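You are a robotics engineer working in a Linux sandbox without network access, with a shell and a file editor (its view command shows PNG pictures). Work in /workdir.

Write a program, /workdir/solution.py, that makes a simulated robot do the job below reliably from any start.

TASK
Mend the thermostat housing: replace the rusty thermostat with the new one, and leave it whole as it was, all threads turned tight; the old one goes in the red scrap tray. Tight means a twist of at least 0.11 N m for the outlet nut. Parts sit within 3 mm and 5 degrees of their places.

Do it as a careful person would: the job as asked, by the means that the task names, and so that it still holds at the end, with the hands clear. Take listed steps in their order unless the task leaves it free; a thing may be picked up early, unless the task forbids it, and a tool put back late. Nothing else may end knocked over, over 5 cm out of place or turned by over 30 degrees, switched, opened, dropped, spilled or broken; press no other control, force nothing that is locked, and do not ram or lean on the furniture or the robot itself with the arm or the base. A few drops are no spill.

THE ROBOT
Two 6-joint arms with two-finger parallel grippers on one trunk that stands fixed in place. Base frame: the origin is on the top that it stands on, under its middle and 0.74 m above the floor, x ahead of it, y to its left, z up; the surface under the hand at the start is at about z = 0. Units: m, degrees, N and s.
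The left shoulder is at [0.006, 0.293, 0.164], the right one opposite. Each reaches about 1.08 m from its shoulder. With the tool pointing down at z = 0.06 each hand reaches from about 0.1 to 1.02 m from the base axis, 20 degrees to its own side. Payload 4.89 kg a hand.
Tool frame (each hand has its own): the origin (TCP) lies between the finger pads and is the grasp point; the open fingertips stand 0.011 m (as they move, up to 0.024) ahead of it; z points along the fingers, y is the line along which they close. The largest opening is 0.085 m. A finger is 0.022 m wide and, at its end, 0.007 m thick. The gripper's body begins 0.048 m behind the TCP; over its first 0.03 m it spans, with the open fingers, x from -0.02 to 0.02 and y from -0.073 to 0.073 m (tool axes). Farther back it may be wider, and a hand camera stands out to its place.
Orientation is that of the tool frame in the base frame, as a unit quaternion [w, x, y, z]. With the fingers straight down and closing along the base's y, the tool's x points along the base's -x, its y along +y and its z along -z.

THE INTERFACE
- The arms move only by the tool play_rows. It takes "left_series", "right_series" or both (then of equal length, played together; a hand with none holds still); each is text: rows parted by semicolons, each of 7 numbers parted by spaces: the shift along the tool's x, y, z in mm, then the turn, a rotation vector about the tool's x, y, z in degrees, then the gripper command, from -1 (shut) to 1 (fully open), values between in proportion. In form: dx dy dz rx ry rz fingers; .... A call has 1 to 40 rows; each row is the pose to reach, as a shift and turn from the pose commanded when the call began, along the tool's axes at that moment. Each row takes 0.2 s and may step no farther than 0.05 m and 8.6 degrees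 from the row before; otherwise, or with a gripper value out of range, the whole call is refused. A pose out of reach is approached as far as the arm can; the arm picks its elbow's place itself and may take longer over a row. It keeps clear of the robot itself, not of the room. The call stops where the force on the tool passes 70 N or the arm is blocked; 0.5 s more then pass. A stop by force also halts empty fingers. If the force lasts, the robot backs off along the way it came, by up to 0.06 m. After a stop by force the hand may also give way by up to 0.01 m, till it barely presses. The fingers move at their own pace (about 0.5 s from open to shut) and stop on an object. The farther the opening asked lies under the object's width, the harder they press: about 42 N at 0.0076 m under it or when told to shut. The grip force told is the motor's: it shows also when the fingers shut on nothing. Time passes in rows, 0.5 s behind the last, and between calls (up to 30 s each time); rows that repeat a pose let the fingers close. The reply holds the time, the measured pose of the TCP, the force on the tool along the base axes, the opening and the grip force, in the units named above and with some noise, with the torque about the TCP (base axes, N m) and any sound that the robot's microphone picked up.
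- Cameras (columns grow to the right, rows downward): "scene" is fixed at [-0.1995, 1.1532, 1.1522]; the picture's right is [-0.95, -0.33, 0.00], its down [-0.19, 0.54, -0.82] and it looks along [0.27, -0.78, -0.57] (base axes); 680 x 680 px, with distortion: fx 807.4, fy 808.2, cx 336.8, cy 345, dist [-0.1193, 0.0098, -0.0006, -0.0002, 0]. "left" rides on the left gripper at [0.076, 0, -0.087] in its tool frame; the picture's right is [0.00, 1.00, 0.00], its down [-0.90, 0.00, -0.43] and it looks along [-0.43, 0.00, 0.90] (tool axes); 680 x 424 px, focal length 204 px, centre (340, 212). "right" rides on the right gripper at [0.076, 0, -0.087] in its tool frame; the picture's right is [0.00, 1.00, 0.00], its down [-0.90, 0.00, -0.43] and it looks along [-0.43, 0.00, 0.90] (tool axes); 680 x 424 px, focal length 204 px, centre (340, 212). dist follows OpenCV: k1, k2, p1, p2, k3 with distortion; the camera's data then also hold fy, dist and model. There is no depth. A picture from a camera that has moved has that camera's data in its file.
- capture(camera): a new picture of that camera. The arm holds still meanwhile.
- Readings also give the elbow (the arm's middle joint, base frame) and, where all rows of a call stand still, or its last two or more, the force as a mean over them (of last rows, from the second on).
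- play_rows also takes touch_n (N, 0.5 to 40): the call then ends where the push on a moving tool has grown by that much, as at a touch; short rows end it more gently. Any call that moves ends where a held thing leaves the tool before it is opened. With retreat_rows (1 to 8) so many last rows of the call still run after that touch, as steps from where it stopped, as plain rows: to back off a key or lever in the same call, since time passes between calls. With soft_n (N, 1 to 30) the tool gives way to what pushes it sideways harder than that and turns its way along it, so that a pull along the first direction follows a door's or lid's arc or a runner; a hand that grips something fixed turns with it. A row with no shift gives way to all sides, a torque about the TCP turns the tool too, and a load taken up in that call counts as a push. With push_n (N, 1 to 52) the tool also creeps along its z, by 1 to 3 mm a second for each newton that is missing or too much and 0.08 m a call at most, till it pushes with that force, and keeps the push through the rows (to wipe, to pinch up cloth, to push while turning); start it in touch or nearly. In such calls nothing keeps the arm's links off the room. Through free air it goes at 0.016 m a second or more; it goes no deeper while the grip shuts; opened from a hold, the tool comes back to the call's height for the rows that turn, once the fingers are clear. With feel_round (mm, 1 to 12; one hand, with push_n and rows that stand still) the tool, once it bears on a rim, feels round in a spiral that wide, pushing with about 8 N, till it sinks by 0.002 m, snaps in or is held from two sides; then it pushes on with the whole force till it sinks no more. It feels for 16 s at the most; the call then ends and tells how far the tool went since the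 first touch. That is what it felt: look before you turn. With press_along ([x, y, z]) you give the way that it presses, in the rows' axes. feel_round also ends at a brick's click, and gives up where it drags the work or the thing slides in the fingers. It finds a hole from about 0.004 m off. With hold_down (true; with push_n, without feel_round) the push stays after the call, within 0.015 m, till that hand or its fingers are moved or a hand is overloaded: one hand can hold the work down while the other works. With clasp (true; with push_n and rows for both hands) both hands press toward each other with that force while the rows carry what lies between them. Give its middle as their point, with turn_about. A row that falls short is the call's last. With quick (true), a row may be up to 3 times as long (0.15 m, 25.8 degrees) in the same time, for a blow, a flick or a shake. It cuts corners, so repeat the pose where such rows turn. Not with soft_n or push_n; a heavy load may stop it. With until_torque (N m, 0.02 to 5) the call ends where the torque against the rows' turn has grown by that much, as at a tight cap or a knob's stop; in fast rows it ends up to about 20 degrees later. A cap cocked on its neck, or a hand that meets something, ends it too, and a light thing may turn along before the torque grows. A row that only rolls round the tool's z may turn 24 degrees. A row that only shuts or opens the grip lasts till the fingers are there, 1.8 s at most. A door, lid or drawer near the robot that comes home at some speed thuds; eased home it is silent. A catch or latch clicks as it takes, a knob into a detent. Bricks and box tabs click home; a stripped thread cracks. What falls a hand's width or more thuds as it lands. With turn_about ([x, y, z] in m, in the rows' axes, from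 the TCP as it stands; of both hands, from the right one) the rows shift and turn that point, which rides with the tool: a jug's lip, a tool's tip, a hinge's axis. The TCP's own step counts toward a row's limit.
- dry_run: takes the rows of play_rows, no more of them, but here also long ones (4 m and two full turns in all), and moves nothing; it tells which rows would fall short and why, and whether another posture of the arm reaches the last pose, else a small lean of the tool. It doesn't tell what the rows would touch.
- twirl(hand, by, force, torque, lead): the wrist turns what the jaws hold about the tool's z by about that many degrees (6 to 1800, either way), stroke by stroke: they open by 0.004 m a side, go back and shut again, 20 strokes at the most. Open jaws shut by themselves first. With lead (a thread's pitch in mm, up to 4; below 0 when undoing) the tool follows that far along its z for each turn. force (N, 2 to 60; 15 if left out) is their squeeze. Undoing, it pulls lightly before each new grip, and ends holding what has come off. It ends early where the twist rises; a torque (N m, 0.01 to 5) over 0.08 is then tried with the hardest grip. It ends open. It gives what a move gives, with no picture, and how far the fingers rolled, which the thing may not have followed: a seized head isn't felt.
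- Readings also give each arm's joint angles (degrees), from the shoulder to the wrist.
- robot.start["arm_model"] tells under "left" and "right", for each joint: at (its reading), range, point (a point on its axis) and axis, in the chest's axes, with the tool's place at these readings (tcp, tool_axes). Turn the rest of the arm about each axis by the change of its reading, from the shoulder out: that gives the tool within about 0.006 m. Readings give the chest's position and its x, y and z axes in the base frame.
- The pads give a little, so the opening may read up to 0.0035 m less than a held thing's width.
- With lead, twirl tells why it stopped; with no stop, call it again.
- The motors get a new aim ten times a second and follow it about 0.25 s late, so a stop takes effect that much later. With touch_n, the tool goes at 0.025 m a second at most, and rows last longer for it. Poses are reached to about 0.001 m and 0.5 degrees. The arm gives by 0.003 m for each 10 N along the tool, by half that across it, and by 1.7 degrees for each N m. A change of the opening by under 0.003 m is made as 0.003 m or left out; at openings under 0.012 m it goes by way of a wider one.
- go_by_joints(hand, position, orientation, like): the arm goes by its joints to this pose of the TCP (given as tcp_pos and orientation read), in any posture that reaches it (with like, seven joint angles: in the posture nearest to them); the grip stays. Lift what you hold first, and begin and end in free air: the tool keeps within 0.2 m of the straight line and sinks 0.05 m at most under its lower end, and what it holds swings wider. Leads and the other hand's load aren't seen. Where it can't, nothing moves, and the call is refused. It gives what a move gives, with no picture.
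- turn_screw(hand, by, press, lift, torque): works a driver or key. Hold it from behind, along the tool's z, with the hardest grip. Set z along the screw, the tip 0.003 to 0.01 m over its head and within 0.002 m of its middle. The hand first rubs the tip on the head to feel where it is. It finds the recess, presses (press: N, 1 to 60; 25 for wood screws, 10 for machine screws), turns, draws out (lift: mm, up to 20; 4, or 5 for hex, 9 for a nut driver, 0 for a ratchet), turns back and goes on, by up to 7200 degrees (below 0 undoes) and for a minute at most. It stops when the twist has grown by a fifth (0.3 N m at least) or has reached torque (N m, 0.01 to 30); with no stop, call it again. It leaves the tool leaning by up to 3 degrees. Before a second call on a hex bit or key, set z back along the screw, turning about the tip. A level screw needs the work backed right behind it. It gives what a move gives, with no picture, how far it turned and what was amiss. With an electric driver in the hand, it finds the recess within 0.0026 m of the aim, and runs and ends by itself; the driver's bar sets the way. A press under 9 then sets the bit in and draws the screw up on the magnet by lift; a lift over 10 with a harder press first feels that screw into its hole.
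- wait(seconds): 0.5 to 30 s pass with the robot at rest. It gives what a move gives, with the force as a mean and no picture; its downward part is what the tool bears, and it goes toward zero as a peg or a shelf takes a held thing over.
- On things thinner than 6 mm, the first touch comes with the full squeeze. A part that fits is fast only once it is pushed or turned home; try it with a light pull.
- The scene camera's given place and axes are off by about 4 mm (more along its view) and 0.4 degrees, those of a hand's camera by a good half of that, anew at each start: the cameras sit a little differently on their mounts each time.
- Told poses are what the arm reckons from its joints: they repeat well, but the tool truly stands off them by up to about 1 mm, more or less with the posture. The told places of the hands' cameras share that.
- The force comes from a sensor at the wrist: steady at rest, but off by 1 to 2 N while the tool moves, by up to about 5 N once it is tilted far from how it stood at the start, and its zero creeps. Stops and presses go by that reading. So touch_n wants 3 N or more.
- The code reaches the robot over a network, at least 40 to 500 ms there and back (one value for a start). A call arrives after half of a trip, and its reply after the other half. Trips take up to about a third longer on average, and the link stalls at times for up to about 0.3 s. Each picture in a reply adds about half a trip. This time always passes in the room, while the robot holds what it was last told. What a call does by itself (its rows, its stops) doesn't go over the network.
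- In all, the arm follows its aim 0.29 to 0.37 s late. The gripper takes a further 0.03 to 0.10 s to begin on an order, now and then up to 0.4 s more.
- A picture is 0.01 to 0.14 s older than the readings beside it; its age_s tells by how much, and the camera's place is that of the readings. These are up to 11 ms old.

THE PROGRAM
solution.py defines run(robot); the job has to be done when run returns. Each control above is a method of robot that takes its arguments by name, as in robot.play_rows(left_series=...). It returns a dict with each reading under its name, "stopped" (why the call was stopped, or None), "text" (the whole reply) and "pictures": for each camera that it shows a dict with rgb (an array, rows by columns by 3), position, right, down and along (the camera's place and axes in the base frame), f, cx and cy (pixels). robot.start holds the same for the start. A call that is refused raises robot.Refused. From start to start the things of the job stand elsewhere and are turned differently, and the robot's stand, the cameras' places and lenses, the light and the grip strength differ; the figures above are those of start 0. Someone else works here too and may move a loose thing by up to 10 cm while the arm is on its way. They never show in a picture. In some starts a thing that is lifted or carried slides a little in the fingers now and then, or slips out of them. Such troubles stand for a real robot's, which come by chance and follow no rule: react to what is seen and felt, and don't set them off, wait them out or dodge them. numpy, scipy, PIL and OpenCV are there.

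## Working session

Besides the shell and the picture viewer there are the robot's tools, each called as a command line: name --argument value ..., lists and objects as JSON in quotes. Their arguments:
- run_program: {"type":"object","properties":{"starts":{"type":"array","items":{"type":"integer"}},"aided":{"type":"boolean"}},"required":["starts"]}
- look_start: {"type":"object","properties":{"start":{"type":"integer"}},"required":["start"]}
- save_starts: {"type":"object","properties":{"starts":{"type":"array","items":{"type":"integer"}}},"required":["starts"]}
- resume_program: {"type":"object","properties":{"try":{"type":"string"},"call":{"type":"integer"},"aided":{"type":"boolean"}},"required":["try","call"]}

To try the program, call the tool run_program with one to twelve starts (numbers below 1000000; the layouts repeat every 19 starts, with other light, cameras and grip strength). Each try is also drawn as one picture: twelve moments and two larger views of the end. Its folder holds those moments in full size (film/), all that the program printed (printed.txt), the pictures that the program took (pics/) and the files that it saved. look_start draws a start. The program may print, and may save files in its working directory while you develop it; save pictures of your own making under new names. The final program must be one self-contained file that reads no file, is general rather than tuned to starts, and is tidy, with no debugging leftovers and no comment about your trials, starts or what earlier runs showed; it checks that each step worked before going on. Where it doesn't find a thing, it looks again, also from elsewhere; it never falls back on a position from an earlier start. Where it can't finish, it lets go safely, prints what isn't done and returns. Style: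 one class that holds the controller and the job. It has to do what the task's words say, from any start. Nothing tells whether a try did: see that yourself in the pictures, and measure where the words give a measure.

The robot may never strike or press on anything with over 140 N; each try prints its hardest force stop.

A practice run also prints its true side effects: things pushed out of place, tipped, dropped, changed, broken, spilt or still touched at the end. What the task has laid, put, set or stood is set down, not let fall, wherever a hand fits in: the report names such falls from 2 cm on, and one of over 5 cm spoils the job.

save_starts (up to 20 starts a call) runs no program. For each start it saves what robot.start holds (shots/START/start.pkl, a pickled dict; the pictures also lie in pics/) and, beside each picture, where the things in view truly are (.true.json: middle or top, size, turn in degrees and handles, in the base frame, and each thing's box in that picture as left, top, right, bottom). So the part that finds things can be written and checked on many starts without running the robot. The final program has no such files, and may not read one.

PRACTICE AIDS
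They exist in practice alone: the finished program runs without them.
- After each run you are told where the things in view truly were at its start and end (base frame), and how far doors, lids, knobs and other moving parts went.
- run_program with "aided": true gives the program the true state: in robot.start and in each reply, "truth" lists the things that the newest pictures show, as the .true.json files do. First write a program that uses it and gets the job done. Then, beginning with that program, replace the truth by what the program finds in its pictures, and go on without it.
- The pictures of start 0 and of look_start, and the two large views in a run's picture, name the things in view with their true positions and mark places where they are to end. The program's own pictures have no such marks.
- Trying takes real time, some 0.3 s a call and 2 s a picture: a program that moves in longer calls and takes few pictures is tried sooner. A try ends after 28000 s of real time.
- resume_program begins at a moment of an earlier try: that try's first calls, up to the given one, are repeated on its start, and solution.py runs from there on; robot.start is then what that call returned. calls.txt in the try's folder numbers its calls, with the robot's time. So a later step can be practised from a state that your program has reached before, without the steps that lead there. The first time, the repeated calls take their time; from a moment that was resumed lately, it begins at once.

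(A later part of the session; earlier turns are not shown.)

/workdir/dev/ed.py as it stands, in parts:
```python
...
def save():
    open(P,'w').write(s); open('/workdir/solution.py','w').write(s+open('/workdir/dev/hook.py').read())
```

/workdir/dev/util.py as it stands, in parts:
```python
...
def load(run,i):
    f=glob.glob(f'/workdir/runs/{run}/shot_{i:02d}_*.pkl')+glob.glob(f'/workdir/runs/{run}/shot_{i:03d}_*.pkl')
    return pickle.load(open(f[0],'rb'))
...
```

```bash
cd /workdir && sed -n 901,1283p solution.py
```

```text
                - 4 * np.minimum(unused, 0.07) + 2 * (unused < 0.01))
        for place in places[usable][np.argsort(cost[usable])]:
            for yaw in sorted(range(-150, 91, 30), key=lambda yaw: abs(yaw - here[3] / 2)):
                stance, outward = self.landing(place, yaw), place[:2] - self.bases[0]
                regrasp = [*place[:2], part.grasp[2] + fingertip(part.width), yaw, 0]
                if (tool(stance)[:2, 2] @ outward / norm(outward) < 0.35
                        and self.lowest(stance, OPEN) < stance[2] + 0.008
                        and depths(self.heights, self.underside(regrasp)).max() < 0
                        and all(self.reachable(np.r_[stance[:2], height, stance[3:]], SHUT)
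                                for height in (stance[2] + 0.055, 0.02))):
                    return stance
        self.survey()
        raise RuntimeError(f"there was no free place for the {part.name}")

    def set_down(self, stance):
        self.fly(stance + RISE * 0.055, SHUT)
        if not self.creep(0.005):
            raise RuntimeError(f"the {self.load.name} didn't touch down")
        self.release(stance)

    def release(self, stance):
        """Let go of the load, which stands where this stance puts it, and draw the hand off it."""
        part, self.load = self.load, None
        part.pose, part.fell = tool(stance) @ part.hold, False
        self.grip(self.reading("gripper_width") + 0.014)
        top = placed(part.pose, part.corners)[:, 2].max()
        self.go(self.stance + RISE * max(0.01, top + 0.036 - self.stance[2]))
        self.fence(part.pose[:, 3], part.radius, top)

    def fetch(self, part):
        """Find a part and pick it up; one that lies awkwardly is first stood up in the open."""
        for _ in range(6):
            self.locate(part)
            if self.pick_up(part):
                return
            self.set_down(self.free_spot())
            self.survey()
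        raise RuntimeError(f"the {part.name} won't stand upright")

    def insert(self, part, depth):
        """Lower the load into its seat, press it home, let go and see that it sits right."""
        stances = [stance_of(part.seat @ frame(yaw=yaw) @ inv(part.hold))
                   for yaw in range(0, 360, part.symmetry)]
        stance = min(stances, key=lambda s: abs(s[3] + 35))
        self.fly(stance + RISE * (depth + 0.012), SHUT)
        self.settle(stance + RISE * (depth + 0.012))
        self.creep(stance[2] - 0.005, 6)
        if self.stance[2] > stance[2] + 0.002:
            self.press(10, feel_round=4)
        else:
            self.press(10)
        if self.stance[2] > stance[2] + 0.012:
            raise RuntimeError(f"the {part.name} doesn't go down into its place")
        self.release(stance)
        self.check_seat(part)

    def check_seat(self, part):
        self.locate(part)
        error = inv(part.seat) @ part.pose
        skew = (yaw_of(error) + part.symmetry / 2) % part.symmetry - part.symmetry / 2
        if norm(error[:3, 3]) > 0.0028 or max(tilt_of(error), abs(skew)) > 4.5:
            raise RuntimeError(f"the {part.name} doesn't sit right")
        part.pose = part.seat

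    # ---- Nuts ----

    def on_stud(self, nut, turn, lift=0.0, out=0.0):
        """The stance on a nut. At turn 0 the finger links stand farthest from the outlet's neck."""
        x, y, _ = outward = (nut.seat - self.housing)[:3, 3] * [1, 1, 0]
        yaw = (np.degrees(np.arctan2(y, x)) + 100) % 180 - 100
        height = nut.grasp[2] + fingertip(nut.width) + LEAD * np.clip(nut.undone, 0, THREAD) + lift
        return np.r_[nut.seat[:3, 3] + UP * height + out * outward / norm(outward), yaw + turn, 0]

    def approach(self, nut, turn, opening):
        """Come in over a stud from outside, below the top of the outlet's neck."""
        lift = 0.022 - LEAD * np.clip(nut.undone, 0, THREAD)
        self.fly(self.on_stud(nut, 0, lift, out=0.02), opening)
        self.settle(self.on_stud(nut, turn, lift))

    def withdraw(self, nut):
        lift = 0.022 - LEAD * np.clip(nut.undone, 0, THREAD)
        if self.creep(self.on_stud(nut, 0, lift)[2], 8):
            raise RuntimeError(f"the hand is caught at the {nut.name}")
        self.go(self.on_stud(nut, 0, lift, out=0.02))

    def grip_flats(self, nut, turn, least):
        """Grip a nut on two flats, at a turn within 60 degrees above the least; gives that turn."""
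        way, last = 1, None
        for _ in range(7):
            turn = least + (turn - least) % 60
            if self.opening < nut.opening:
                self.grip(nut.opening)
            self.settle(self.on_stud(nut, turn))
            width = self.grip(SHUT)
            if not 0.011 < width < 0.016:
                raise RuntimeError(f"the {nut.name} isn't on its stud")
            if width < 0.01355:
                return turn
            way *= -1 if last and width > last else 1
            turn += way * (30 - np.degrees(np.arccos(min(1, width / 0.015))))
            last = width
        raise RuntimeError(f"the flats of the {nut.name} aren't to be felt")

    def strokes(self, nut, way, count):
        """Turn a nut by a flat for each stroke; way 1 undoes it. They end at the turn 30 * way."""
        path = []
        for _ in range(count):
            path += [(self.on_stud(nut, way * turn), 0.019) for turn in (29, 6, -17, -29, -30)]
            path += [(self.on_stud(nut, way * turn), 0.008) for turn in (-29, -6, 17, 29)]
            nut.undone += 60 * way
            path.append((self.on_stud(nut, way * 30), 0.008))
        for first in range(0, len(path), 40):
            self.play(path[first:first + 40])
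            if self.reading("gripper_width") < 0.011:
                raise RuntimeError(f"the {nut.name} isn't on its stud")

    def unscrew(self, nut):
        self.approach(nut, 0, nut.opening)
        height = self.on_stud(nut, 0)[2]
        if self.creep(height, 5) and self.stance[2] > height + 0.003:
            raise RuntimeError(f"the fingers met something over the {nut.name}")
        turn = self.grip_flats(nut, yaw_of(self.housing) - self.stance[3], -38)
        self.go(self.on_stud(nut, 30))
        nut.undone += 30 - turn
        self.strokes(nut, 1, int(np.ceil((THREAD + 10 - nut.undone) / 60)))
        for _ in range(40):
            if self.resistance(0.004 * UP) < 3:
                break
            self.strokes(nut, 1, 1)
        else:
            raise RuntimeError(f"the {nut.name} doesn't come off")
        if self.reading("gripper_width") > 0.01355:
            self.grip_flats(nut, 0, -30)
        nut.hold = frame(UP * (nut.grasp[2] + fingertip(nut.width)), tilt=180)
        nut.pose, self.load, self.release_lean = nut.seat.copy(), nut, 0.0
        self.withdraw(nut)

    def start_thread(self, nut):
        """Set the nut in the hand on its stud and turn it till the thread holds it."""
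        nut.undone = THREAD
        self.approach(nut, 30, SHUT)
        seated = self.on_stud(nut, 30)
        self.creep(seated[2] - 0.004)
        if self.stance[2] > seated[2] + 0.0012:
            self.press(8, feel_round=3)
        else:
            self.press(6)
        turns = *range(8, 60, 8), 60, 60
        self.play([(self.stance - [0, 0, 0, turn, 0], SHUT) for turn in turns], push_n=5)
        self.go(self.stance + 0.001 * RISE)
        if self.resistance(0.0025 * self.aim[:3, 1]) < 4:
            raise RuntimeError(f"the {nut.name} didn't go onto its stud")
        self.load, nut.pose = None, nut.seat
        self.grip(0.019)
        nut.undone -= 60
        self.settle(self.on_stud(nut, -30))

    def slow_stroke(self, nut, turn, **bearing):
        """Turn a nut on till it resists firmly, the jaws ride up its corners or the stroke ends.

        Gives the turn reached and the greatest twist. With push_n, the fingertips bear on the
        nut's collar meanwhile, so that their friction adds to the twist of the jaws.
        """
        self.grip(nut.opening)
        zero = self.twist(0)
        turn = self.grip_flats(nut, turn, -20)
        riding, hardest = max(self.reading("gripper_width") + 0.0005, 0.0138), 0
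        if bearing:
            self.twist(0, **bearing)
        while turn > -40 and hardest < TIGHT and self.reading("gripper_width") < riding:
            step = 2.5 if bearing or hardest >= 0.06 else 5
            turn, hardest = turn - step, max(hardest, self.twist(step, **bearing) - zero)
        if bearing:
            self.twist(0, push_n=2)
        return turn, hardest

    def tighten(self, nut):
        """Turn a nut tight, bearing down on it if the jaws alone give way; gives the twist."""
        turn = 30
        for _ in range(45):
            turn, hardest = self.slow_stroke(nut, turn)
            if turn > -40 and hardest < TIGHT:
                turn, hardest = self.slow_stroke(nut, turn + 7, push_n=30)
            if hardest >= (TIGHT_ENOUGH if turn > -40 else TIGHT):
                return hardest
            nut.undone -= 60
        raise RuntimeError(f"the {nut.name} doesn't come tight")

    # ---- The steps of the job ----

    def park_right_arm(self):
        """Swing the idle arm round to the back, which takes its shoulder out of the way too."""
        self.use("right")
        pivot = frame([*self.bases[1], 0])
        swing = pivot @ frame(yaw=(-160 - self.reading("joint angles")[0]) / 4) @ inv(pivot)
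        try:
            self.go(self.stance + RISE * (0.45 - self.stance[2]))
            for _ in range(4):
                self.go(stance_of(swing @ self.aim))
        except RuntimeError as trouble:
            print(f"Trouble: {trouble}")
        self.use("left")

    def find_housing(self):
        for shift in (*SHIFTS, None):
            score, pose = self.spot_housing()
            if score > 0.35:
                break
            if shift is None:
                raise RuntimeError("the housing isn't to be seen")
            self.survey(shift)
        self.housing = frame(pose[:3, 3] * [1, 1, 0], yaw_of(pose))
        self.outlet.pose = self.outlet.seat = pose
        self.chart(self.carve(self.views))
        score, pose = self.calibrate(self.view_housing(), pose)
        if score < 0.45:
            self.housing, self.mount = None, np.eye(4)
            raise RuntimeError("the housing doesn't look as it should")
        self.housing = pose @ frame(-UP * GASKET_SEAT)
        self.outlet.seat, self.gasket.seat = pose, pose.copy()
        self.old.seat = self.new.seat = self.housing @ frame(UP * THERMOSTAT_SEAT, -90)
        for nut, stud in zip(self.nuts, STUDS):
            nut.seat = self.housing @ frame(stud + UP * NUT_SEAT)
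        for part in (self.outlet, self.gasket, self.old, *self.nuts):
            part.pose = part.seat

    def remove_nut(self, nut):
        if nut.pose is not nut.seat:
            self.locate(nut)
        if nut.pose[2, 3] > GASKET_SEAT:
            if norm((nut.pose - nut.seat)[:2, 3]) < 0.003:
                self.unscrew(nut)
            else:
                self.fetch(nut)
            self.set_down(self.free_spot())

    def gather_nut(self, nut):
        """Bring a nut that fell out into the open, while the outlet is out of the way."""
        if nut.fell:
            self.fetch(nut)
            self.set_down(self.free_spot())

    def remove_outlet(self):
        if self.outlet.pose is self.outlet.seat:
            self.pick_up(self.outlet)
        else:
            self.fetch(self.outlet)
        source = self.outlet.pose
        landing = self.free_spot()
        self.fly(landing + RISE * 0.055, SHUT)
        if not self.gasket.loose and not self.gasket_clings():
            self.gasket.loose, self.gasket.pose = True, source
        self.set_down(landing)

    def remove_gasket(self):
        """The gasket tends to cling to the outlet; if it has stayed behind, it is lifted off."""
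        if self.gasket.loose:
            self.locate(self.gasket)
            if self.gasket.pose[2, 3] > 0.03:
                self.pick_up(self.gasket)
                self.set_down(self.free_spot())

    def scrapped(self):
        """Whether the rusty thermostat is seen to be down in the scrap tray."""
        self.locate(self.old)
        self.locate(self.tray)
        middle = placed(inv(self.tray.pose) @ self.old.pose, UP * self.old.height / 2)
        return all(abs(middle) < (0.057, 0.037, 0.037))

    def scrap_old(self):
        if self.old.hold is not None and self.scrapped():
            return
        self.locate(self.tray)
        self.fetch(self.old)
        floor = frame([*self.tray.pose[:2, 3], 0.004], yaw_of(self.tray.pose))
        stances = [self.landing(place, yaw)
                   for place in placed(floor, block((0, -0.035, 0.035), (0, -0.018, 0.018), [0]))
                   for yaw in (-90, -45, -135, 0, 45, 90)]
        stances.sort(key=lambda stance: max(0.04, self.lowest(stance, 0.03) - stance[2]))
        landing = next((stance for stance in stances if self.reachable(stance, SHUT)), None)
        if landing is None:
            raise RuntimeError("the scrap tray is out of reach")
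        self.fly(landing + RISE * 0.075, SHUT)
        if self.refine(self.tray, [self.look()], self.tray.pose, False)[0] < self.tray.least_score:
            self.fence(landing, self.tray.radius + 0.1, self.tray.height)
            raise RuntimeError("the scrap tray isn't where it was")
        self.set_down(landing)
        if not self.scrapped():
            raise RuntimeError("the rusty thermostat isn't in the scrap tray")

    def fit_new(self):
        self.fetch(self.new)
        self.insert(self.new, GASKET_SEAT - THERMOSTAT_SEAT)

    def fit_outlet(self):
        if self.gasket.loose and self.gasket.pose is not self.gasket.seat:
            self.fetch(self.gasket)
            self.insert(self.gasket, 0.022)
        self.fetch(self.outlet)
        self.go(self.stance + RISE * 0.04)
        if not self.gasket.loose and not self.gasket_clings():
            self.gasket.loose, self.gasket.pose = True, self.outlet.pose
            raise RuntimeError("the gasket has come off the outlet")
        self.insert(self.outlet, 0.022)

    def fit_nut(self, nut):
        if nut.pose is nut.seat:
            self.approach(nut, -30, nut.opening)
            self.creep(self.on_stud(nut, -30)[2], 5)
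        else:
            self.fetch(nut)
            self.start_thread(nut)
        self.strokes(nut, -1, int(nut.undone - 120) // 60)
        if self.resistance(0.004 * UP) < 3:
            raise RuntimeError(f"the thread doesn't hold the {nut.name}")
        print(f"The {nut.name} is tight at {self.tighten(nut):.2f} N m.")
        self.grip(nut.opening)
        self.withdraw(nut)

    def look_over(self):
        """See that the outlet still sits right and that its nuts are all the way down."""
        self.check_seat(self.outlet)
        views, shifts = self.view_housing()[1:], block(*[np.linspace(-0.0015, 0.0015, 7)] * 3)
        for nut in self.nuts:
            poses = [nut.seat @ frame(yaw=yaw) for yaw in range(0, nut.symmetry, 10)]
            if self.search(nut, views, poses, shifts)[0][0] < 0.33:
                raise RuntimeError(f"the {nut.name} isn't to be seen down on the outlet")

    def free_hand(self):
        """After a trouble: lift the hand clear, and set down elsewhere what it still holds."""
        self.state = self.robot.wait(seconds=1)
        if not self.load:
            self.grip(min(OPEN, self.reading("gripper_width") + 0.008))
        if self.stance[2] < self.lowest(self.stance, self.opening) + 0.05:
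            self.creep(self.stance[2] + 0.04, 30)
        if self.load:
            self.fence(self.stance, 0.05, 0.01)
            self.set_down(self.free_spot())

    def retire(self):
        """Lower what the hand may still hold till it touches, let go and lift the hand away."""
        while self.load:
            if self.creep(self.stance[2] - 0.1):
                self.release(self.stance)
        self.go(self.stance + RISE * max(0, 0.3 - self.stance[2]))

    def attempt(self, step, *parts):
        """Do a step, from a fresh look at the bench; True once it has worked."""
        for tries in range(5):
            try:
                if tries:
                    self.free_hand()
                self.survey()
                step(*parts)
                return True
            except (RuntimeError, self.robot.Refused) as trouble:
                print(f"Trouble: {trouble}")
        return False

    def run(self):
        self.park_right_arm()
        steps = [("find the housing", self.find_housing),
                 *((f"take off the {nut.name}", self.remove_nut, nut) for nut in self.nuts),
                 ("take off the outlet", self.remove_outlet),
                 ("take off the gasket", self.remove_gasket),
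                 ("put the rusty thermostat in the scrap tray", self.scrap_old),
                 ("fit the new thermostat", self.fit_new),
                 *((f"lay the {nut.name} ready", self.gather_nut, nut) for nut in self.nuts),
                 ("put the gasket and the outlet back", self.fit_outlet),
                 *((f"screw the {nut.name} on tight", self.fit_nut, nut) for nut in self.nuts),
                 ("look the mended housing over", self.look_over)]
        while steps and self.attempt(*steps[0][1:]):
            steps.pop(0)
        for ending in (self.free_hand, self.retire):
            try:
                ending()
            except (RuntimeError, self.robot.Refused) as trouble:
                print(f"Trouble: {trouble}")
        print("Not done: " + "; ".join(step[0] for step in steps) if steps else "The job is done.")


def run(robot):
    ThermostatJob(robot).run()
```

run_program --starts '[94,95]'

```text
start 94: the program ran to its end; ended at 1612 s after 785 calls; force stops 0; side effects: none; picture: runs/046_start94/film.png
truly, at the start (base frame, m): new thermostat middle [0.145, 0.145, 0.026], turned -100.0 degrees; outlet gasket middle [0.285, 0.12, 0.077], turned -90.0 degrees; water outlet middle [0.296, 0.12, 0.109], turned -90.0 degrees; outlet nut middle [0.336, 0.12, 0.086], turned -90.0 degrees; outlet nut middle [0.256, 0.173, 0.086], turned -90.0 degrees; outlet nut middle [0.256, 0.067, 0.086], turned -90.0 degrees; leaflet middle [0.466, 0.229, 0.133], turned -89.0 degrees; leaflet middle [0.826, 0.2, 0.133], turned 90.0 degrees
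truly, at the end (base frame, m): outlet gasket middle [0.286, 0.12, 0.077], turned -90.0 degrees; water outlet middle [0.296, 0.12, 0.109], turned -90.0 degrees; outlet nut middle [0.336, 0.12, 0.086], turned -29.0 degrees; outlet nut middle [0.256, 0.173, 0.086], turned -77.0 degrees; outlet nut middle [0.256, 0.067, 0.086], turned -8.0 degrees; rusty thermostat middle [0.154, -0.126, 0.03], turned -90.0 degrees; red scrap tray top [0.154, -0.126, 0.004], turned -80.0 degrees; leaflet middle [0.466, 0.229, 0.133], turned -89.0 degrees; thermostat stand middle [0.23, 0.37, 0.017], turned -90.0 degrees; red scrap tray middle [0.154, -0.126, 0.014], turned -80.0 degrees
The left nut is tight at 0.24 N m.
The far nut is tight at 0.28 N m.
The right nut is tight at 0.25 N m.
The job is done.

start 95: the program ran to its end; ended at 1852 s after 798 calls; force stops 0; side effects: none; picture: runs/046_start95/film.png
truly, at the start (base frame, m): new thermostat middle [0.447, -0.027, 0.026], turned -93.0 degrees; outlet gasket middle [0.335, -0.03, 0.077], turned -90.0 degrees; water outlet middle [0.346, -0.03, 0.109], turned -90.0 degrees; outlet nut middle [0.386, -0.03, 0.086], turned -90.0 degrees; outlet nut middle [0.306, 0.023, 0.086], turned -90.0 degrees; outlet nut middle [0.306, -0.083, 0.086], turned -90.0 degrees; red scrap tray top [0.147, -0.08, 0.004], turned 108.0 degrees; leaflet middle [0.613, -0.059, 0.133], turned -90.0 degrees; thermostat stand middle [0.28, 0.22, 0.017], turned -90.0 degrees
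truly, at the end (base frame, m): outlet gasket middle [0.336, -0.031, 0.077], turned -90.0 degrees; water outlet middle [0.346, -0.031, 0.109], turned -90.0 degrees; outlet nut middle [0.386, -0.03, 0.086], turned -72.0 degrees; outlet nut middle [0.306, 0.023, 0.086], turned -76.0 degrees; outlet nut middle [0.306, -0.083, 0.086], turned -5.0 degrees; rusty thermostat middle [0.145, -0.11, 0.026], turned -85.0 degrees; red scrap tray top [0.147, -0.08, 0.004], turned 108.0 degrees; red scrap tray middle [0.147, -0.08, 0.014], turned 108.0 degrees; leaflet middle [0.613, -0.059, 0.133], turned -90.0 degrees; thermostat stand middle [0.28, 0.22, 0.017], turned -90.0 degrees
The left nut is tight at 0.25 N m.
The far nut is tight at 0.19 N m.
The right nut is tight at 0.22 N m.
The job is done.
```

View /workdir/runs/046_start95/film.png

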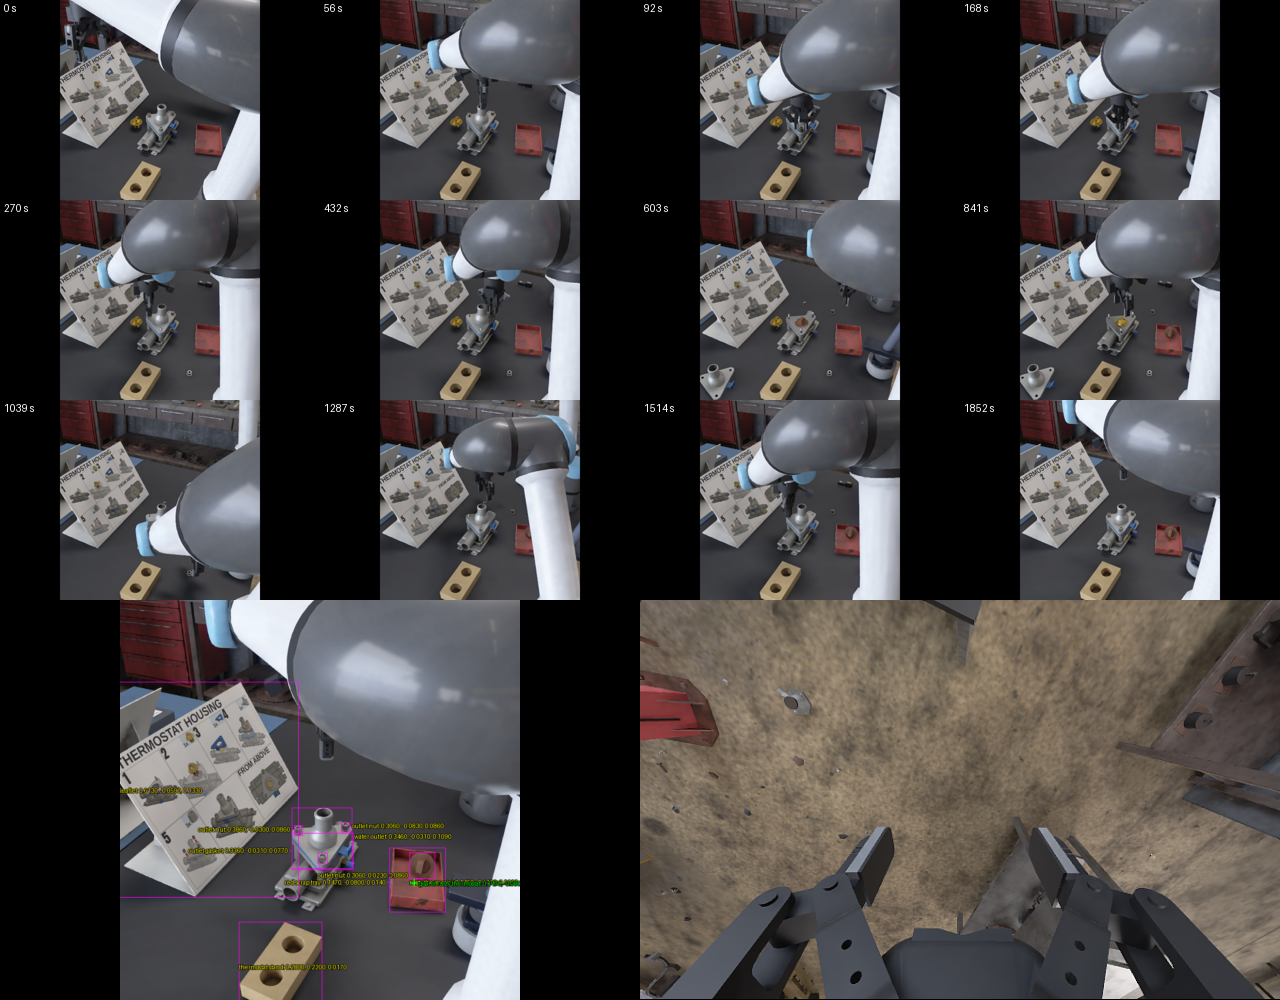

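```bash
cd /workdir; ls runs/046_start95 runs/046_start95/film; ls runs/046_start95/pics | tail -20; cat runs/046_start95/printed.txt
```

```text
runs/046_start95:
calls.txt
film
film.png
pics
printed.txt
solution.py

runs/046_start95/film:
00_0s.png
01_56s.png
02_92s.png
03_168s.png
04_270s.png
05_432s.png
06_603s.png
07_841s.png
08_1039s.png
09_1287s.png
10_1514s.png
11_1852s.png
829_left.json
829_left.png
832_left.json
832_left.png
835_left.json
835_left.png
839_left.json
839_left.png
843_left.json
843_left.png
847_left.json
847_left.png
850_left.json
850_left.png
853_left.json
853_left.png
856_left.json
856_left.png
859_left.json
859_left.png
The left nut is tight at 0.25 N m.
The far nut is tight at 0.19 N m.
The right nut is tight at 0.22 N m.
The job is done.
```

run_program --starts '[83,84,85,86,87,88,89,90,91,92,93,96]'

```text
start 83: the program ran to its end; ended at 1902 s after 845 calls; force stops 0; side effects: none; picture: runs/047_start83/film.png
truly, at the start (base frame, m): new thermostat middle [0.382, 0.218, 0.026], turned -111.0 degrees; outlet gasket middle [0.335, -0.03, 0.077], turned -90.0 degrees; water outlet middle [0.346, -0.03, 0.109], turned -90.0 degrees; outlet nut middle [0.386, -0.03, 0.086], turned -90.0 degrees; outlet nut middle [0.306, 0.023, 0.086], turned -90.0 degrees; outlet nut middle [0.306, -0.083, 0.086], turned -90.0 degrees; red scrap tray top [0.31, -0.337, 0.004], turned -73.0 degrees; leaflet middle [0.531, -0.004, 0.133], turned -89.0 degrees; thermostat stand middle [0.28, 0.22, 0.017], turned -90.0 degrees
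truly, at the end (base frame, m): outlet gasket middle [0.336, -0.031, 0.076], turned -90.0 degrees; water outlet middle [0.346, -0.031, 0.109], turned -90.0 degrees; outlet nut middle [0.386, -0.03, 0.086], turned -73.0 degrees; outlet nut middle [0.306, 0.023, 0.086], turned -78.0 degrees; outlet nut middle [0.306, -0.083, 0.086], turned -10.0 degrees; rusty thermostat middle [0.309, -0.337, 0.03], turned -90.0 degrees; red scrap tray top [0.31, -0.337, 0.004], turned -73.0 degrees; leaflet middle [0.531, -0.004, 0.133], turned -89.0 degrees; thermostat stand middle [0.28, 0.22, 0.017], turned -90.0 degrees; red scrap tray middle [0.31, -0.337, 0.014], turned -73.0 degrees
The left nut is tight at 0.26 N m.
The far nut is tight at 0.25 N m.
The right nut is tight at 0.31 N m.
The job is done.

start 84: the program ran to its end; ended at 1601 s after 797 calls; force stops 0; side effects: none; picture: runs/047_start84/film.png
truly, at the start (base frame, m): new thermostat middle [0.223, 0.143, 0.026], turned 82.0 degrees; outlet gasket middle [0.335, 0.07, 0.077], turned -90.0 degrees; water outlet middle [0.346, 0.07, 0.109], turned -90.0 degrees; outlet nut middle [0.386, 0.07, 0.086], turned -90.0 degrees; outlet nut middle [0.306, 0.123, 0.086], turned -90.0 degrees; outlet nut middle [0.306, 0.017, 0.086], turned -90.0 degrees; red scrap tray top [0.32, -0.21, 0.004], turned -118.0 degrees; leaflet middle [0.558, 0.04, 0.133], turned -96.0 degrees; thermostat stand middle [0.28, 0.32, 0.017], turned -90.0 degrees; red scrap tray middle [0.32, -0.21, 0.014], turned -118.0 degrees
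truly, at the end (base frame, m): outlet gasket middle [0.336, 0.069, 0.077], turned -90.0 degrees; water outlet middle [0.347, 0.069, 0.109], turned -90.0 degrees; outlet nut middle [0.386, 0.07, 0.086], turned -14.0 degrees; outlet nut middle [0.306, 0.123, 0.086], turned -77.0 degrees; outlet nut middle [0.306, 0.017, 0.086], turned -9.0 degrees; rusty thermostat middle [0.319, -0.209, 0.03], turned -90.0 degrees; red scrap tray top [0.32, -0.21, 0.004], turned -118.0 degrees; leaflet middle [0.558, 0.04, 0.133], turned -96.0 degrees; thermostat stand middle [0.28, 0.32, 0.017], turned -90.0 degrees; red scrap tray middle [0.32, -0.21, 0.014], turned -118.0 degrees
The left nut is tight at 0.23 N m.
The far nut is tight at 0.26 N m.
The right nut is tight at 0.23 N m.
The job is done.

start 85: the program ran to its end; ended at 1631 s after 762 calls; force stops 0; side effects: none; picture: runs/047_start85/film.png
truly, at the start (base frame, m): new thermostat middle [0.159, 0.111, 0.026], turned -55.0 degrees; outlet gasket middle [0.335, 0.02, 0.077], turned -90.0 degrees; water outlet middle [0.346, 0.02, 0.109], turned -90.0 degrees; outlet nut middle [0.386, 0.02, 0.086], turned -90.0 degrees; outlet nut middle [0.306, 0.073, 0.086], turned -90.0 degrees; outlet nut middle [0.306, -0.033, 0.086], turned -90.0 degrees; rusty thermostat middle [0.33, 0.02, 0.063], turned -90.0 degrees; red scrap tray top [0.204, -0.12, 0.004], turned -90.0 degrees; leaflet middle [0.577, -0.045, 0.133], turned -77.0 degrees
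truly, at the end (base frame, m): outlet gasket middle [0.336, 0.019, 0.076], turned -90.0 degrees; water outlet middle [0.347, 0.02, 0.109], turned -90.0 degrees; outlet nut middle [0.386, 0.02, 0.086], turned -13.0 degrees; outlet nut middle [0.306, 0.073, 0.086], turned -79.0 degrees; outlet nut middle [0.306, -0.033, 0.086], turned -8.0 degrees; rusty thermostat middle [0.204, -0.12, 0.03], turned -90.0 degrees; red scrap tray top [0.204, -0.12, 0.004], turned -90.0 degrees; leaflet middle [0.577, -0.045, 0.133], turned -77.0 degrees; red scrap tray middle [0.204, -0.12, 0.014], turned -90.0 degrees; thermostat stand middle [0.28, 0.27, 0.017], turned -90.0 degrees
The left nut is tight at 0.28 N m.
The far nut is tight at 0.24 N m.
The right nut is tight at 0.24 N m.
The job is done.

start 86: the program ran to its end; ended at 1772 s after 788 calls; force stops 0; side effects: none; picture: runs/047_start86/film.png
truly, at the start (base frame, m): new thermostat middle [0.296, 0.202, 0.026], turned 2.0 degrees; outlet gasket middle [0.335, 0.07, 0.077], turned -90.0 degrees; water outlet middle [0.346, 0.07, 0.109], turned -90.0 degrees; outlet nut middle [0.386, 0.07, 0.086], turned -90.0 degrees; outlet nut middle [0.306, 0.123, 0.086], turned -90.0 degrees; outlet nut middle [0.306, 0.017, 0.086], turned -90.0 degrees; red scrap tray top [0.234, -0.123, 0.004], turned -62.0 degrees; leaflet middle [0.58, 0.084, 0.133], turned -96.0 degrees
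truly, at the end (base frame, m): outlet gasket middle [0.335, 0.069, 0.077], turned -90.0 degrees; water outlet middle [0.346, 0.069, 0.109], turned -90.0 degrees; outlet nut middle [0.386, 0.07, 0.086], turned -71.0 degrees; outlet nut middle [0.306, 0.123, 0.086], turned -78.0 degrees; outlet nut middle [0.306, 0.017, 0.086], turned 50.0 degrees; rusty thermostat middle [0.234, -0.122, 0.03], turned -90.0 degrees; red scrap tray top [0.234, -0.123, 0.004], turned -62.0 degrees; leaflet middle [0.58, 0.084, 0.133], turned -96.0 degrees; red scrap tray middle [0.234, -0.123, 0.014], turned -62.0 degrees; thermostat stand middle [0.28, 0.32, 0.017], turned -90.0 degrees
The left nut is tight at 0.26 N m.
The far nut is tight at 0.24 N m.
The right nut is tight at 0.24 N m.
The job is done.

start 87: the program ran to its end; ended at 1587 s after 833 calls; force stops 0; side effects: none; picture: runs/047_start87/film.png
truly, at the start (base frame, m): new thermostat middle [0.103, 0.198, 0.026], turned 1.0 degrees; outlet gasket middle [0.285, -0.03, 0.077], turned -90.0 degrees; water outlet middle [0.296, -0.03, 0.109], turned -90.0 degrees; outlet nut middle [0.336, -0.03, 0.086], turned -90.0 degrees; outlet nut middle [0.256, 0.023, 0.086], turned -90.0 degrees; outlet nut middle [0.256, -0.083, 0.086], turned -90.0 degrees; red scrap tray top [0.21, -0.336, 0.004], turned -70.0 degrees; leaflet middle [0.557, -0.062, 0.133], turned -93.0 degrees; leaflet middle [0.826, 0.05, 0.133], turned 90.0 degrees
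truly, at the end (base frame, m): outlet gasket middle [0.286, -0.031, 0.077], turned -90.0 degrees; water outlet middle [0.296, -0.031, 0.109], turned -90.0 degrees; outlet nut middle [0.336, -0.03, 0.086], turned -74.0 degrees; outlet nut middle [0.256, 0.023, 0.086], turned -73.0 degrees; outlet nut middle [0.256, -0.083, 0.086], turned -10.0 degrees; rusty thermostat middle [0.211, -0.336, 0.03], turned -90.0 degrees; leaflet middle [0.557, -0.062, 0.133], turned -93.0 degrees; thermostat stand middle [0.23, 0.22, 0.017], turned -90.0 degrees; red scrap tray middle [0.21, -0.336, 0.014], turned -70.0 degrees
The left nut is tight at 0.25 N m.
The far nut is tight at 0.27 N m.
The right nut is tight at 0.24 N m.
The job is done.

start 88: the program ran to its end; ended at 1561 s after 813 calls; force stops 0; side effects: none; picture: runs/047_start88/film.png
truly, at the start (base frame, m): new thermostat middle [0.309, 0.041, 0.026], turned 9.0 degrees; outlet gasket middle [0.235, -0.08, 0.077], turned -90.0 degrees; water outlet middle [0.246, -0.08, 0.109], turned -90.0 degrees; outlet nut middle [0.286, -0.08, 0.086], turned -90.0 degrees; outlet nut middle [0.206, -0.027, 0.086], turned -90.0 degrees; outlet nut middle [0.206, -0.133, 0.086], turned -90.0 degrees; rusty thermostat middle [0.23, -0.08, 0.063], turned -90.0 degrees; red scrap tray top [0.249, -0.293, 0.004], turned -57.0 degrees; leaflet middle [0.48, -0.097, 0.133], turned -89.0 degrees; leaflet middle [0.776, 0.0, 0.133], turned 90.0 degrees
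truly, at the end (base frame, m): new thermostat middle [0.231, -0.08, 0.063], turned -90.0 degrees; outlet gasket middle [0.235, -0.081, 0.076], turned -90.0 degrees; water outlet middle [0.246, -0.081, 0.109], turned -90.0 degrees; outlet nut middle [0.286, -0.08, 0.086], turned -88.0 degrees; outlet nut middle [0.206, -0.027, 0.086], turned -76.0 degrees; outlet nut middle [0.206, -0.133, 0.086], turned -10.0 degrees; rusty thermostat middle [0.25, -0.294, 0.03], turned -90.0 degrees; red scrap tray top [0.249, -0.293, 0.004], turned -57.0 degrees; leaflet middle [0.48, -0.097, 0.133], turned -89.0 degrees; red scrap tray middle [0.249, -0.293, 0.014], turned -57.0 degrees; thermostat stand middle [0.18, 0.17, 0.017], turned -90.0 degrees
The left nut is tight at 0.26 N m.
The far nut is tight at 0.30 N m.
The right nut is tight at 0.25 N m.
The job is done.

start 89: the program ran to its end; ended at 1555 s after 799 calls; force stops 0; side effects: none; picture: runs/047_start89/film.png
truly, at the start (base frame, m): new thermostat middle [0.139, 0.221, 0.026], turned 166.0 degrees; outlet gasket middle [0.335, 0.07, 0.077], turned -90.0 degrees; water outlet middle [0.346, 0.07, 0.109], turned -90.0 degrees; outlet nut middle [0.386, 0.07, 0.086], turned -90.0 degrees; outlet nut middle [0.306, 0.123, 0.086], turned -90.0 degrees; outlet nut middle [0.306, 0.017, 0.086], turned -90.0 degrees; red scrap tray top [0.352, -0.203, 0.004], turned -71.0 degrees; leaflet middle [0.575, -0.058, 0.133], turned -95.0 degrees; red scrap tray middle [0.352, -0.203, 0.014], turned -71.0 degrees; thermostat stand middle [0.28, 0.32, 0.017], turned -90.0 degrees
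truly, at the end (base frame, m): outlet gasket middle [0.335, 0.07, 0.076], turned -90.0 degrees; water outlet middle [0.346, 0.07, 0.109], turned -90.0 degrees; outlet nut middle [0.386, 0.07, 0.086], turned -16.0 degrees; outlet nut middle [0.306, 0.123, 0.086], turned -19.0 degrees; outlet nut middle [0.306, 0.017, 0.086], turned -12.0 degrees; rusty thermostat middle [0.352, -0.203, 0.03], turned -90.0 degrees; red scrap tray top [0.352, -0.203, 0.004], turned -71.0 degrees; leaflet middle [0.575, -0.058, 0.133], turned -95.0 degrees; thermostat stand middle [0.28, 0.32, 0.017], turned -90.0 degrees; red scrap tray middle [0.352, -0.203, 0.014], turned -71.0 degrees
The left nut is tight at 0.25 N m.
The far nut is tight at 0.25 N m.
The right nut is tight at 0.26 N m.
The job is done.

start 90: the program ran to its end; ended at 1655 s after 879 calls; force stops 0; side effects: none; picture: runs/047_start90/film.png
truly, at the start (base frame, m): new thermostat middle [0.169, 0.004, 0.026], turned 36.0 degrees; outlet gasket middle [0.335, 0.07, 0.077], turned -90.0 degrees; water outlet middle [0.346, 0.07, 0.109], turned -90.0 degrees; outlet nut middle [0.386, 0.07, 0.086], turned -90.0 degrees; outlet nut middle [0.306, 0.123, 0.086], turned -90.0 degrees; outlet nut middle [0.306, 0.017, 0.086], turned -90.0 degrees; red scrap tray top [0.22, -0.157, 0.004], turned -70.0 degrees; leaflet middle [0.542, 0.165, 0.133], turned -86.0 degrees; leaflet middle [0.876, 0.15, 0.133], turned 90.0 degrees; thermostat stand middle [0.28, 0.32, 0.017], turned -90.0 degrees
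truly, at the end (base frame, m): outlet gasket middle [0.336, 0.07, 0.077], turned -90.0 degrees; water outlet middle [0.346, 0.069, 0.109], turned -90.0 degrees; outlet nut middle [0.386, 0.07, 0.086], turned -55.0 degrees; outlet nut middle [0.306, 0.123, 0.086], turned -60.0 degrees; outlet nut middle [0.306, 0.017, 0.086], turned 12.0 degrees; rusty thermostat middle [0.221, -0.156, 0.03], turned -90.0 degrees; red scrap tray top [0.22, -0.157, 0.004], turned -70.0 degrees; leaflet middle [0.542, 0.165, 0.133], turned -86.0 degrees; thermostat stand middle [0.28, 0.32, 0.017], turned -90.0 degrees; red scrap tray middle [0.22, -0.157, 0.014], turned -70.0 degrees
Trouble: the gasket has come off the outlet
The left nut is tight at 0.23 N m.
The far nut is tight at 0.19 N m.
The right nut is tight at 0.22 N m.
The job is done.

start 91: the program ran to its end; ended at 1625 s after 787 calls; force stops 0; side effects: none; picture: runs/047_start91/film.png
truly, at the start (base frame, m): new thermostat middle [0.347, 0.136, 0.026], turned 154.0 degrees; outlet gasket middle [0.285, 0.02, 0.077], turned -90.0 degrees; water outlet middle [0.296, 0.02, 0.109], turned -90.0 degrees; outlet nut middle [0.336, 0.02, 0.086], turned -90.0 degrees; outlet nut middle [0.256, 0.073, 0.086], turned -90.0 degrees; outlet nut middle [0.256, -0.033, 0.086], turned -90.0 degrees; leaflet middle [0.523, -0.001, 0.133], turned -94.0 degrees
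truly, at the end (base frame, m): outlet gasket middle [0.285, 0.02, 0.076], turned -90.0 degrees; water outlet middle [0.296, 0.02, 0.109], turned -90.0 degrees; outlet nut middle [0.336, 0.02, 0.086], turned -76.0 degrees; outlet nut middle [0.256, 0.073, 0.086], turned -98.0 degrees; outlet nut middle [0.256, -0.033, 0.086], turned -8.0 degrees; rusty thermostat middle [0.127, -0.114, 0.03], turned -90.0 degrees; red scrap tray top [0.127, -0.114, 0.004], turned -109.0 degrees; leaflet middle [0.523, -0.001, 0.133], turned -94.0 degrees; red scrap tray middle [0.127, -0.114, 0.014], turned -109.0 degrees; thermostat stand middle [0.23, 0.27, 0.017], turned -90.0 degrees
The left nut is tight at 0.29 N m.
The far nut is tight at 0.33 N m.
The right nut is tight at 0.24 N m.
The job is done.

start 92: the program ran to its end; ended at 1757 s after 819 calls; force stops 0; side effects: none; picture: runs/047_start92/film.png
truly, at the start (base frame, m): new thermostat middle [0.438, -0.003, 0.026], turned 60.0 degrees; outlet gasket middle [0.335, 0.07, 0.077], turned -90.0 degrees; water outlet middle [0.346, 0.07, 0.109], turned -90.0 degrees; outlet nut middle [0.386, 0.07, 0.086], turned -90.0 degrees; outlet nut middle [0.306, 0.123, 0.086], turned -90.0 degrees; outlet nut middle [0.306, 0.017, 0.086], turned -90.0 degrees; leaflet middle [0.616, 0.019, 0.133], turned -91.0 degrees; thermostat stand middle [0.28, 0.32, 0.017], turned -90.0 degrees
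truly, at the end (base frame, m): outlet gasket middle [0.335, 0.07, 0.077], turned -90.0 degrees; water outlet middle [0.346, 0.07, 0.109], turned -90.0 degrees; outlet nut middle [0.386, 0.07, 0.086], turned -74.0 degrees; outlet nut middle [0.306, 0.123, 0.086], turned -77.0 degrees; outlet nut middle [0.306, 0.017, 0.086], turned -7.0 degrees; rusty thermostat middle [0.147, 0.045, 0.03], turned -135.0 degrees; red scrap tray top [0.147, 0.045, 0.004], turned 74.0 degrees; red scrap tray middle [0.147, 0.045, 0.014], turned 74.0 degrees; leaflet middle [0.616, 0.019, 0.133], turned -91.0 degrees; thermostat stand middle [0.28, 0.32, 0.017], turned -90.0 degrees
The left nut is tight at 0.24 N m.
The far nut is tight at 0.20 N m.
The right nut is tight at 0.21 N m.
The job is done.

start 93: the program ran to its end; ended at 1840 s after 869 calls; force stops 0; side effects: none; picture: runs/047_start93/film.png
truly, at the start (base frame, m): new thermostat middle [0.375, 0.231, 0.026], turned -36.0 degrees; outlet gasket middle [0.335, 0.07, 0.077], turned -90.0 degrees; water outlet middle [0.346, 0.07, 0.109], turned -90.0 degrees; outlet nut middle [0.386, 0.07, 0.086], turned -90.0 degrees; outlet nut middle [0.306, 0.123, 0.086], turned -90.0 degrees; outlet nut middle [0.306, 0.017, 0.086], turned -90.0 degrees; red scrap tray top [0.149, -0.14, 0.004], turned -123.0 degrees; leaflet middle [0.602, 0.032, 0.133], turned -85.0 degrees
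truly, at the end (base frame, m): outlet gasket middle [0.335, 0.07, 0.076], turned -90.0 degrees; water outlet middle [0.345, 0.07, 0.109], turned -90.0 degrees; outlet nut middle [0.386, 0.07, 0.086], turned -76.0 degrees; outlet nut middle [0.306, 0.123, 0.086], turned -77.0 degrees; outlet nut middle [0.306, 0.017, 0.086], turned -13.0 degrees; rusty thermostat middle [0.149, -0.139, 0.03], turned -90.0 degrees; red scrap tray top [0.149, -0.14, 0.004], turned -123.0 degrees; leaflet middle [0.602, 0.032, 0.133], turned -85.0 degrees; thermostat stand middle [0.28, 0.32, 0.017], turned -90.0 degrees; red scrap tray middle [0.149, -0.14, 0.014], turned -123.0 degrees
The left nut is tight at 0.24 N m.
The far nut is tight at 0.24 N m.
The right nut is tight at 0.25 N m.
The job is done.

start 96: the program ran to its end; ended at 1731 s after 828 calls; force stops 0; side effects: none; picture: runs/047_start96/film.png
truly, at the start (base frame, m): new thermostat middle [0.208, 0.24, 0.026], turned -78.0 degrees; outlet gasket middle [0.335, 0.12, 0.077], turned -90.0 degrees; water outlet middle [0.346, 0.12, 0.109], turned -90.0 degrees; outlet nut middle [0.386, 0.12, 0.086], turned -90.0 degrees; outlet nut middle [0.306, 0.173, 0.086], turned -90.0 degrees; outlet nut middle [0.306, 0.067, 0.086], turned -90.0 degrees; red scrap tray top [0.351, -0.182, 0.004], turned -125.0 degrees; leaflet middle [0.613, 0.229, 0.133], turned -93.0 degrees; red scrap tray middle [0.351, -0.182, 0.014], turned -125.0 degrees
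truly, at the end (base frame, m): outlet gasket middle [0.336, 0.12, 0.077], turned -90.0 degrees; water outlet middle [0.346, 0.12, 0.109], turned -90.0 degrees; outlet nut middle [0.386, 0.12, 0.086], turned -14.0 degrees; outlet nut middle [0.306, 0.173, 0.086], turned -76.0 degrees; outlet nut middle [0.306, 0.067, 0.086], turned -8.0 degrees; rusty thermostat middle [0.351, -0.182, 0.03], turned -90.0 degrees; red scrap tray top [0.351, -0.182, 0.004], turned -125.0 degrees; leaflet middle [0.613, 0.229, 0.133], turned -93.0 degrees; thermostat stand middle [0.28, 0.37, 0.017], turned -90.0 degrees; red scrap tray middle [0.351, -0.182, 0.014], turned -125.0 degrees
The left nut is tight at 0.25 N m.
The far nut is tight at 0.25 N m.
The right nut is tight at 0.27 N m.
The job is done.
```

```bash
cd /workdir && cat > /tmp/neck.py <<'E'
import glob, json, numpy as np, cv2, re
from PIL import Image
H={83:(.33,-.03),84:(.33,.07),85:(.33,.02),86:(.33,.07),87:(.28,-.03),88:(.23,-.08),89:(.33,.07),90:(.33,.07),91:(.28,.02),92:(.33,.07),93:(.33,.07),96:(.33,.12),94:(.28,.12),95:(.33,-.03)}
tiles=[]
for s,h in H.items():
    d=glob.glob(f'runs/04[67]_start{s}')[0]
    ps=sorted(glob.glob(d+'/pics/*_left.png'),key=lambda p:int(re.findall(r'(\d+)_left',p)[0]))
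    p=ps[-4]; j=json.load(open(p[:-4]+'.json'))
    im=np.array(Image.open(p).convert('RGB'))
    v=np.r_[h,0.12]-np.array(j['position'])
    x,y,z=[v@np.array(j[k]) for k in('right','down','along')]
    f=j.get('f',204); c=(x/z*f+340,y/z*f+212)
    t=cv2.resize(cv2.getRectSubPix(im,(150,150),c),(300,300),interpolation=cv2.INTER_CUBIC)
    cv2.putText(t,str(s),(5,20),0,0.7,(255,255,0),2); tiles.append(t)
tiles.append(np.zeros_like(tiles[0]))
Image.fromarray(np.vstack([np.hstack(tiles[i:i+5]) for i in range(0,15,5)])).save('/tmp/necks.png')
E
python /tmp/neck.py; grep -n "push_n" runs/047_start90/calls.txt | cut -c1-220 | tail -70
```

```text
(no output)
```

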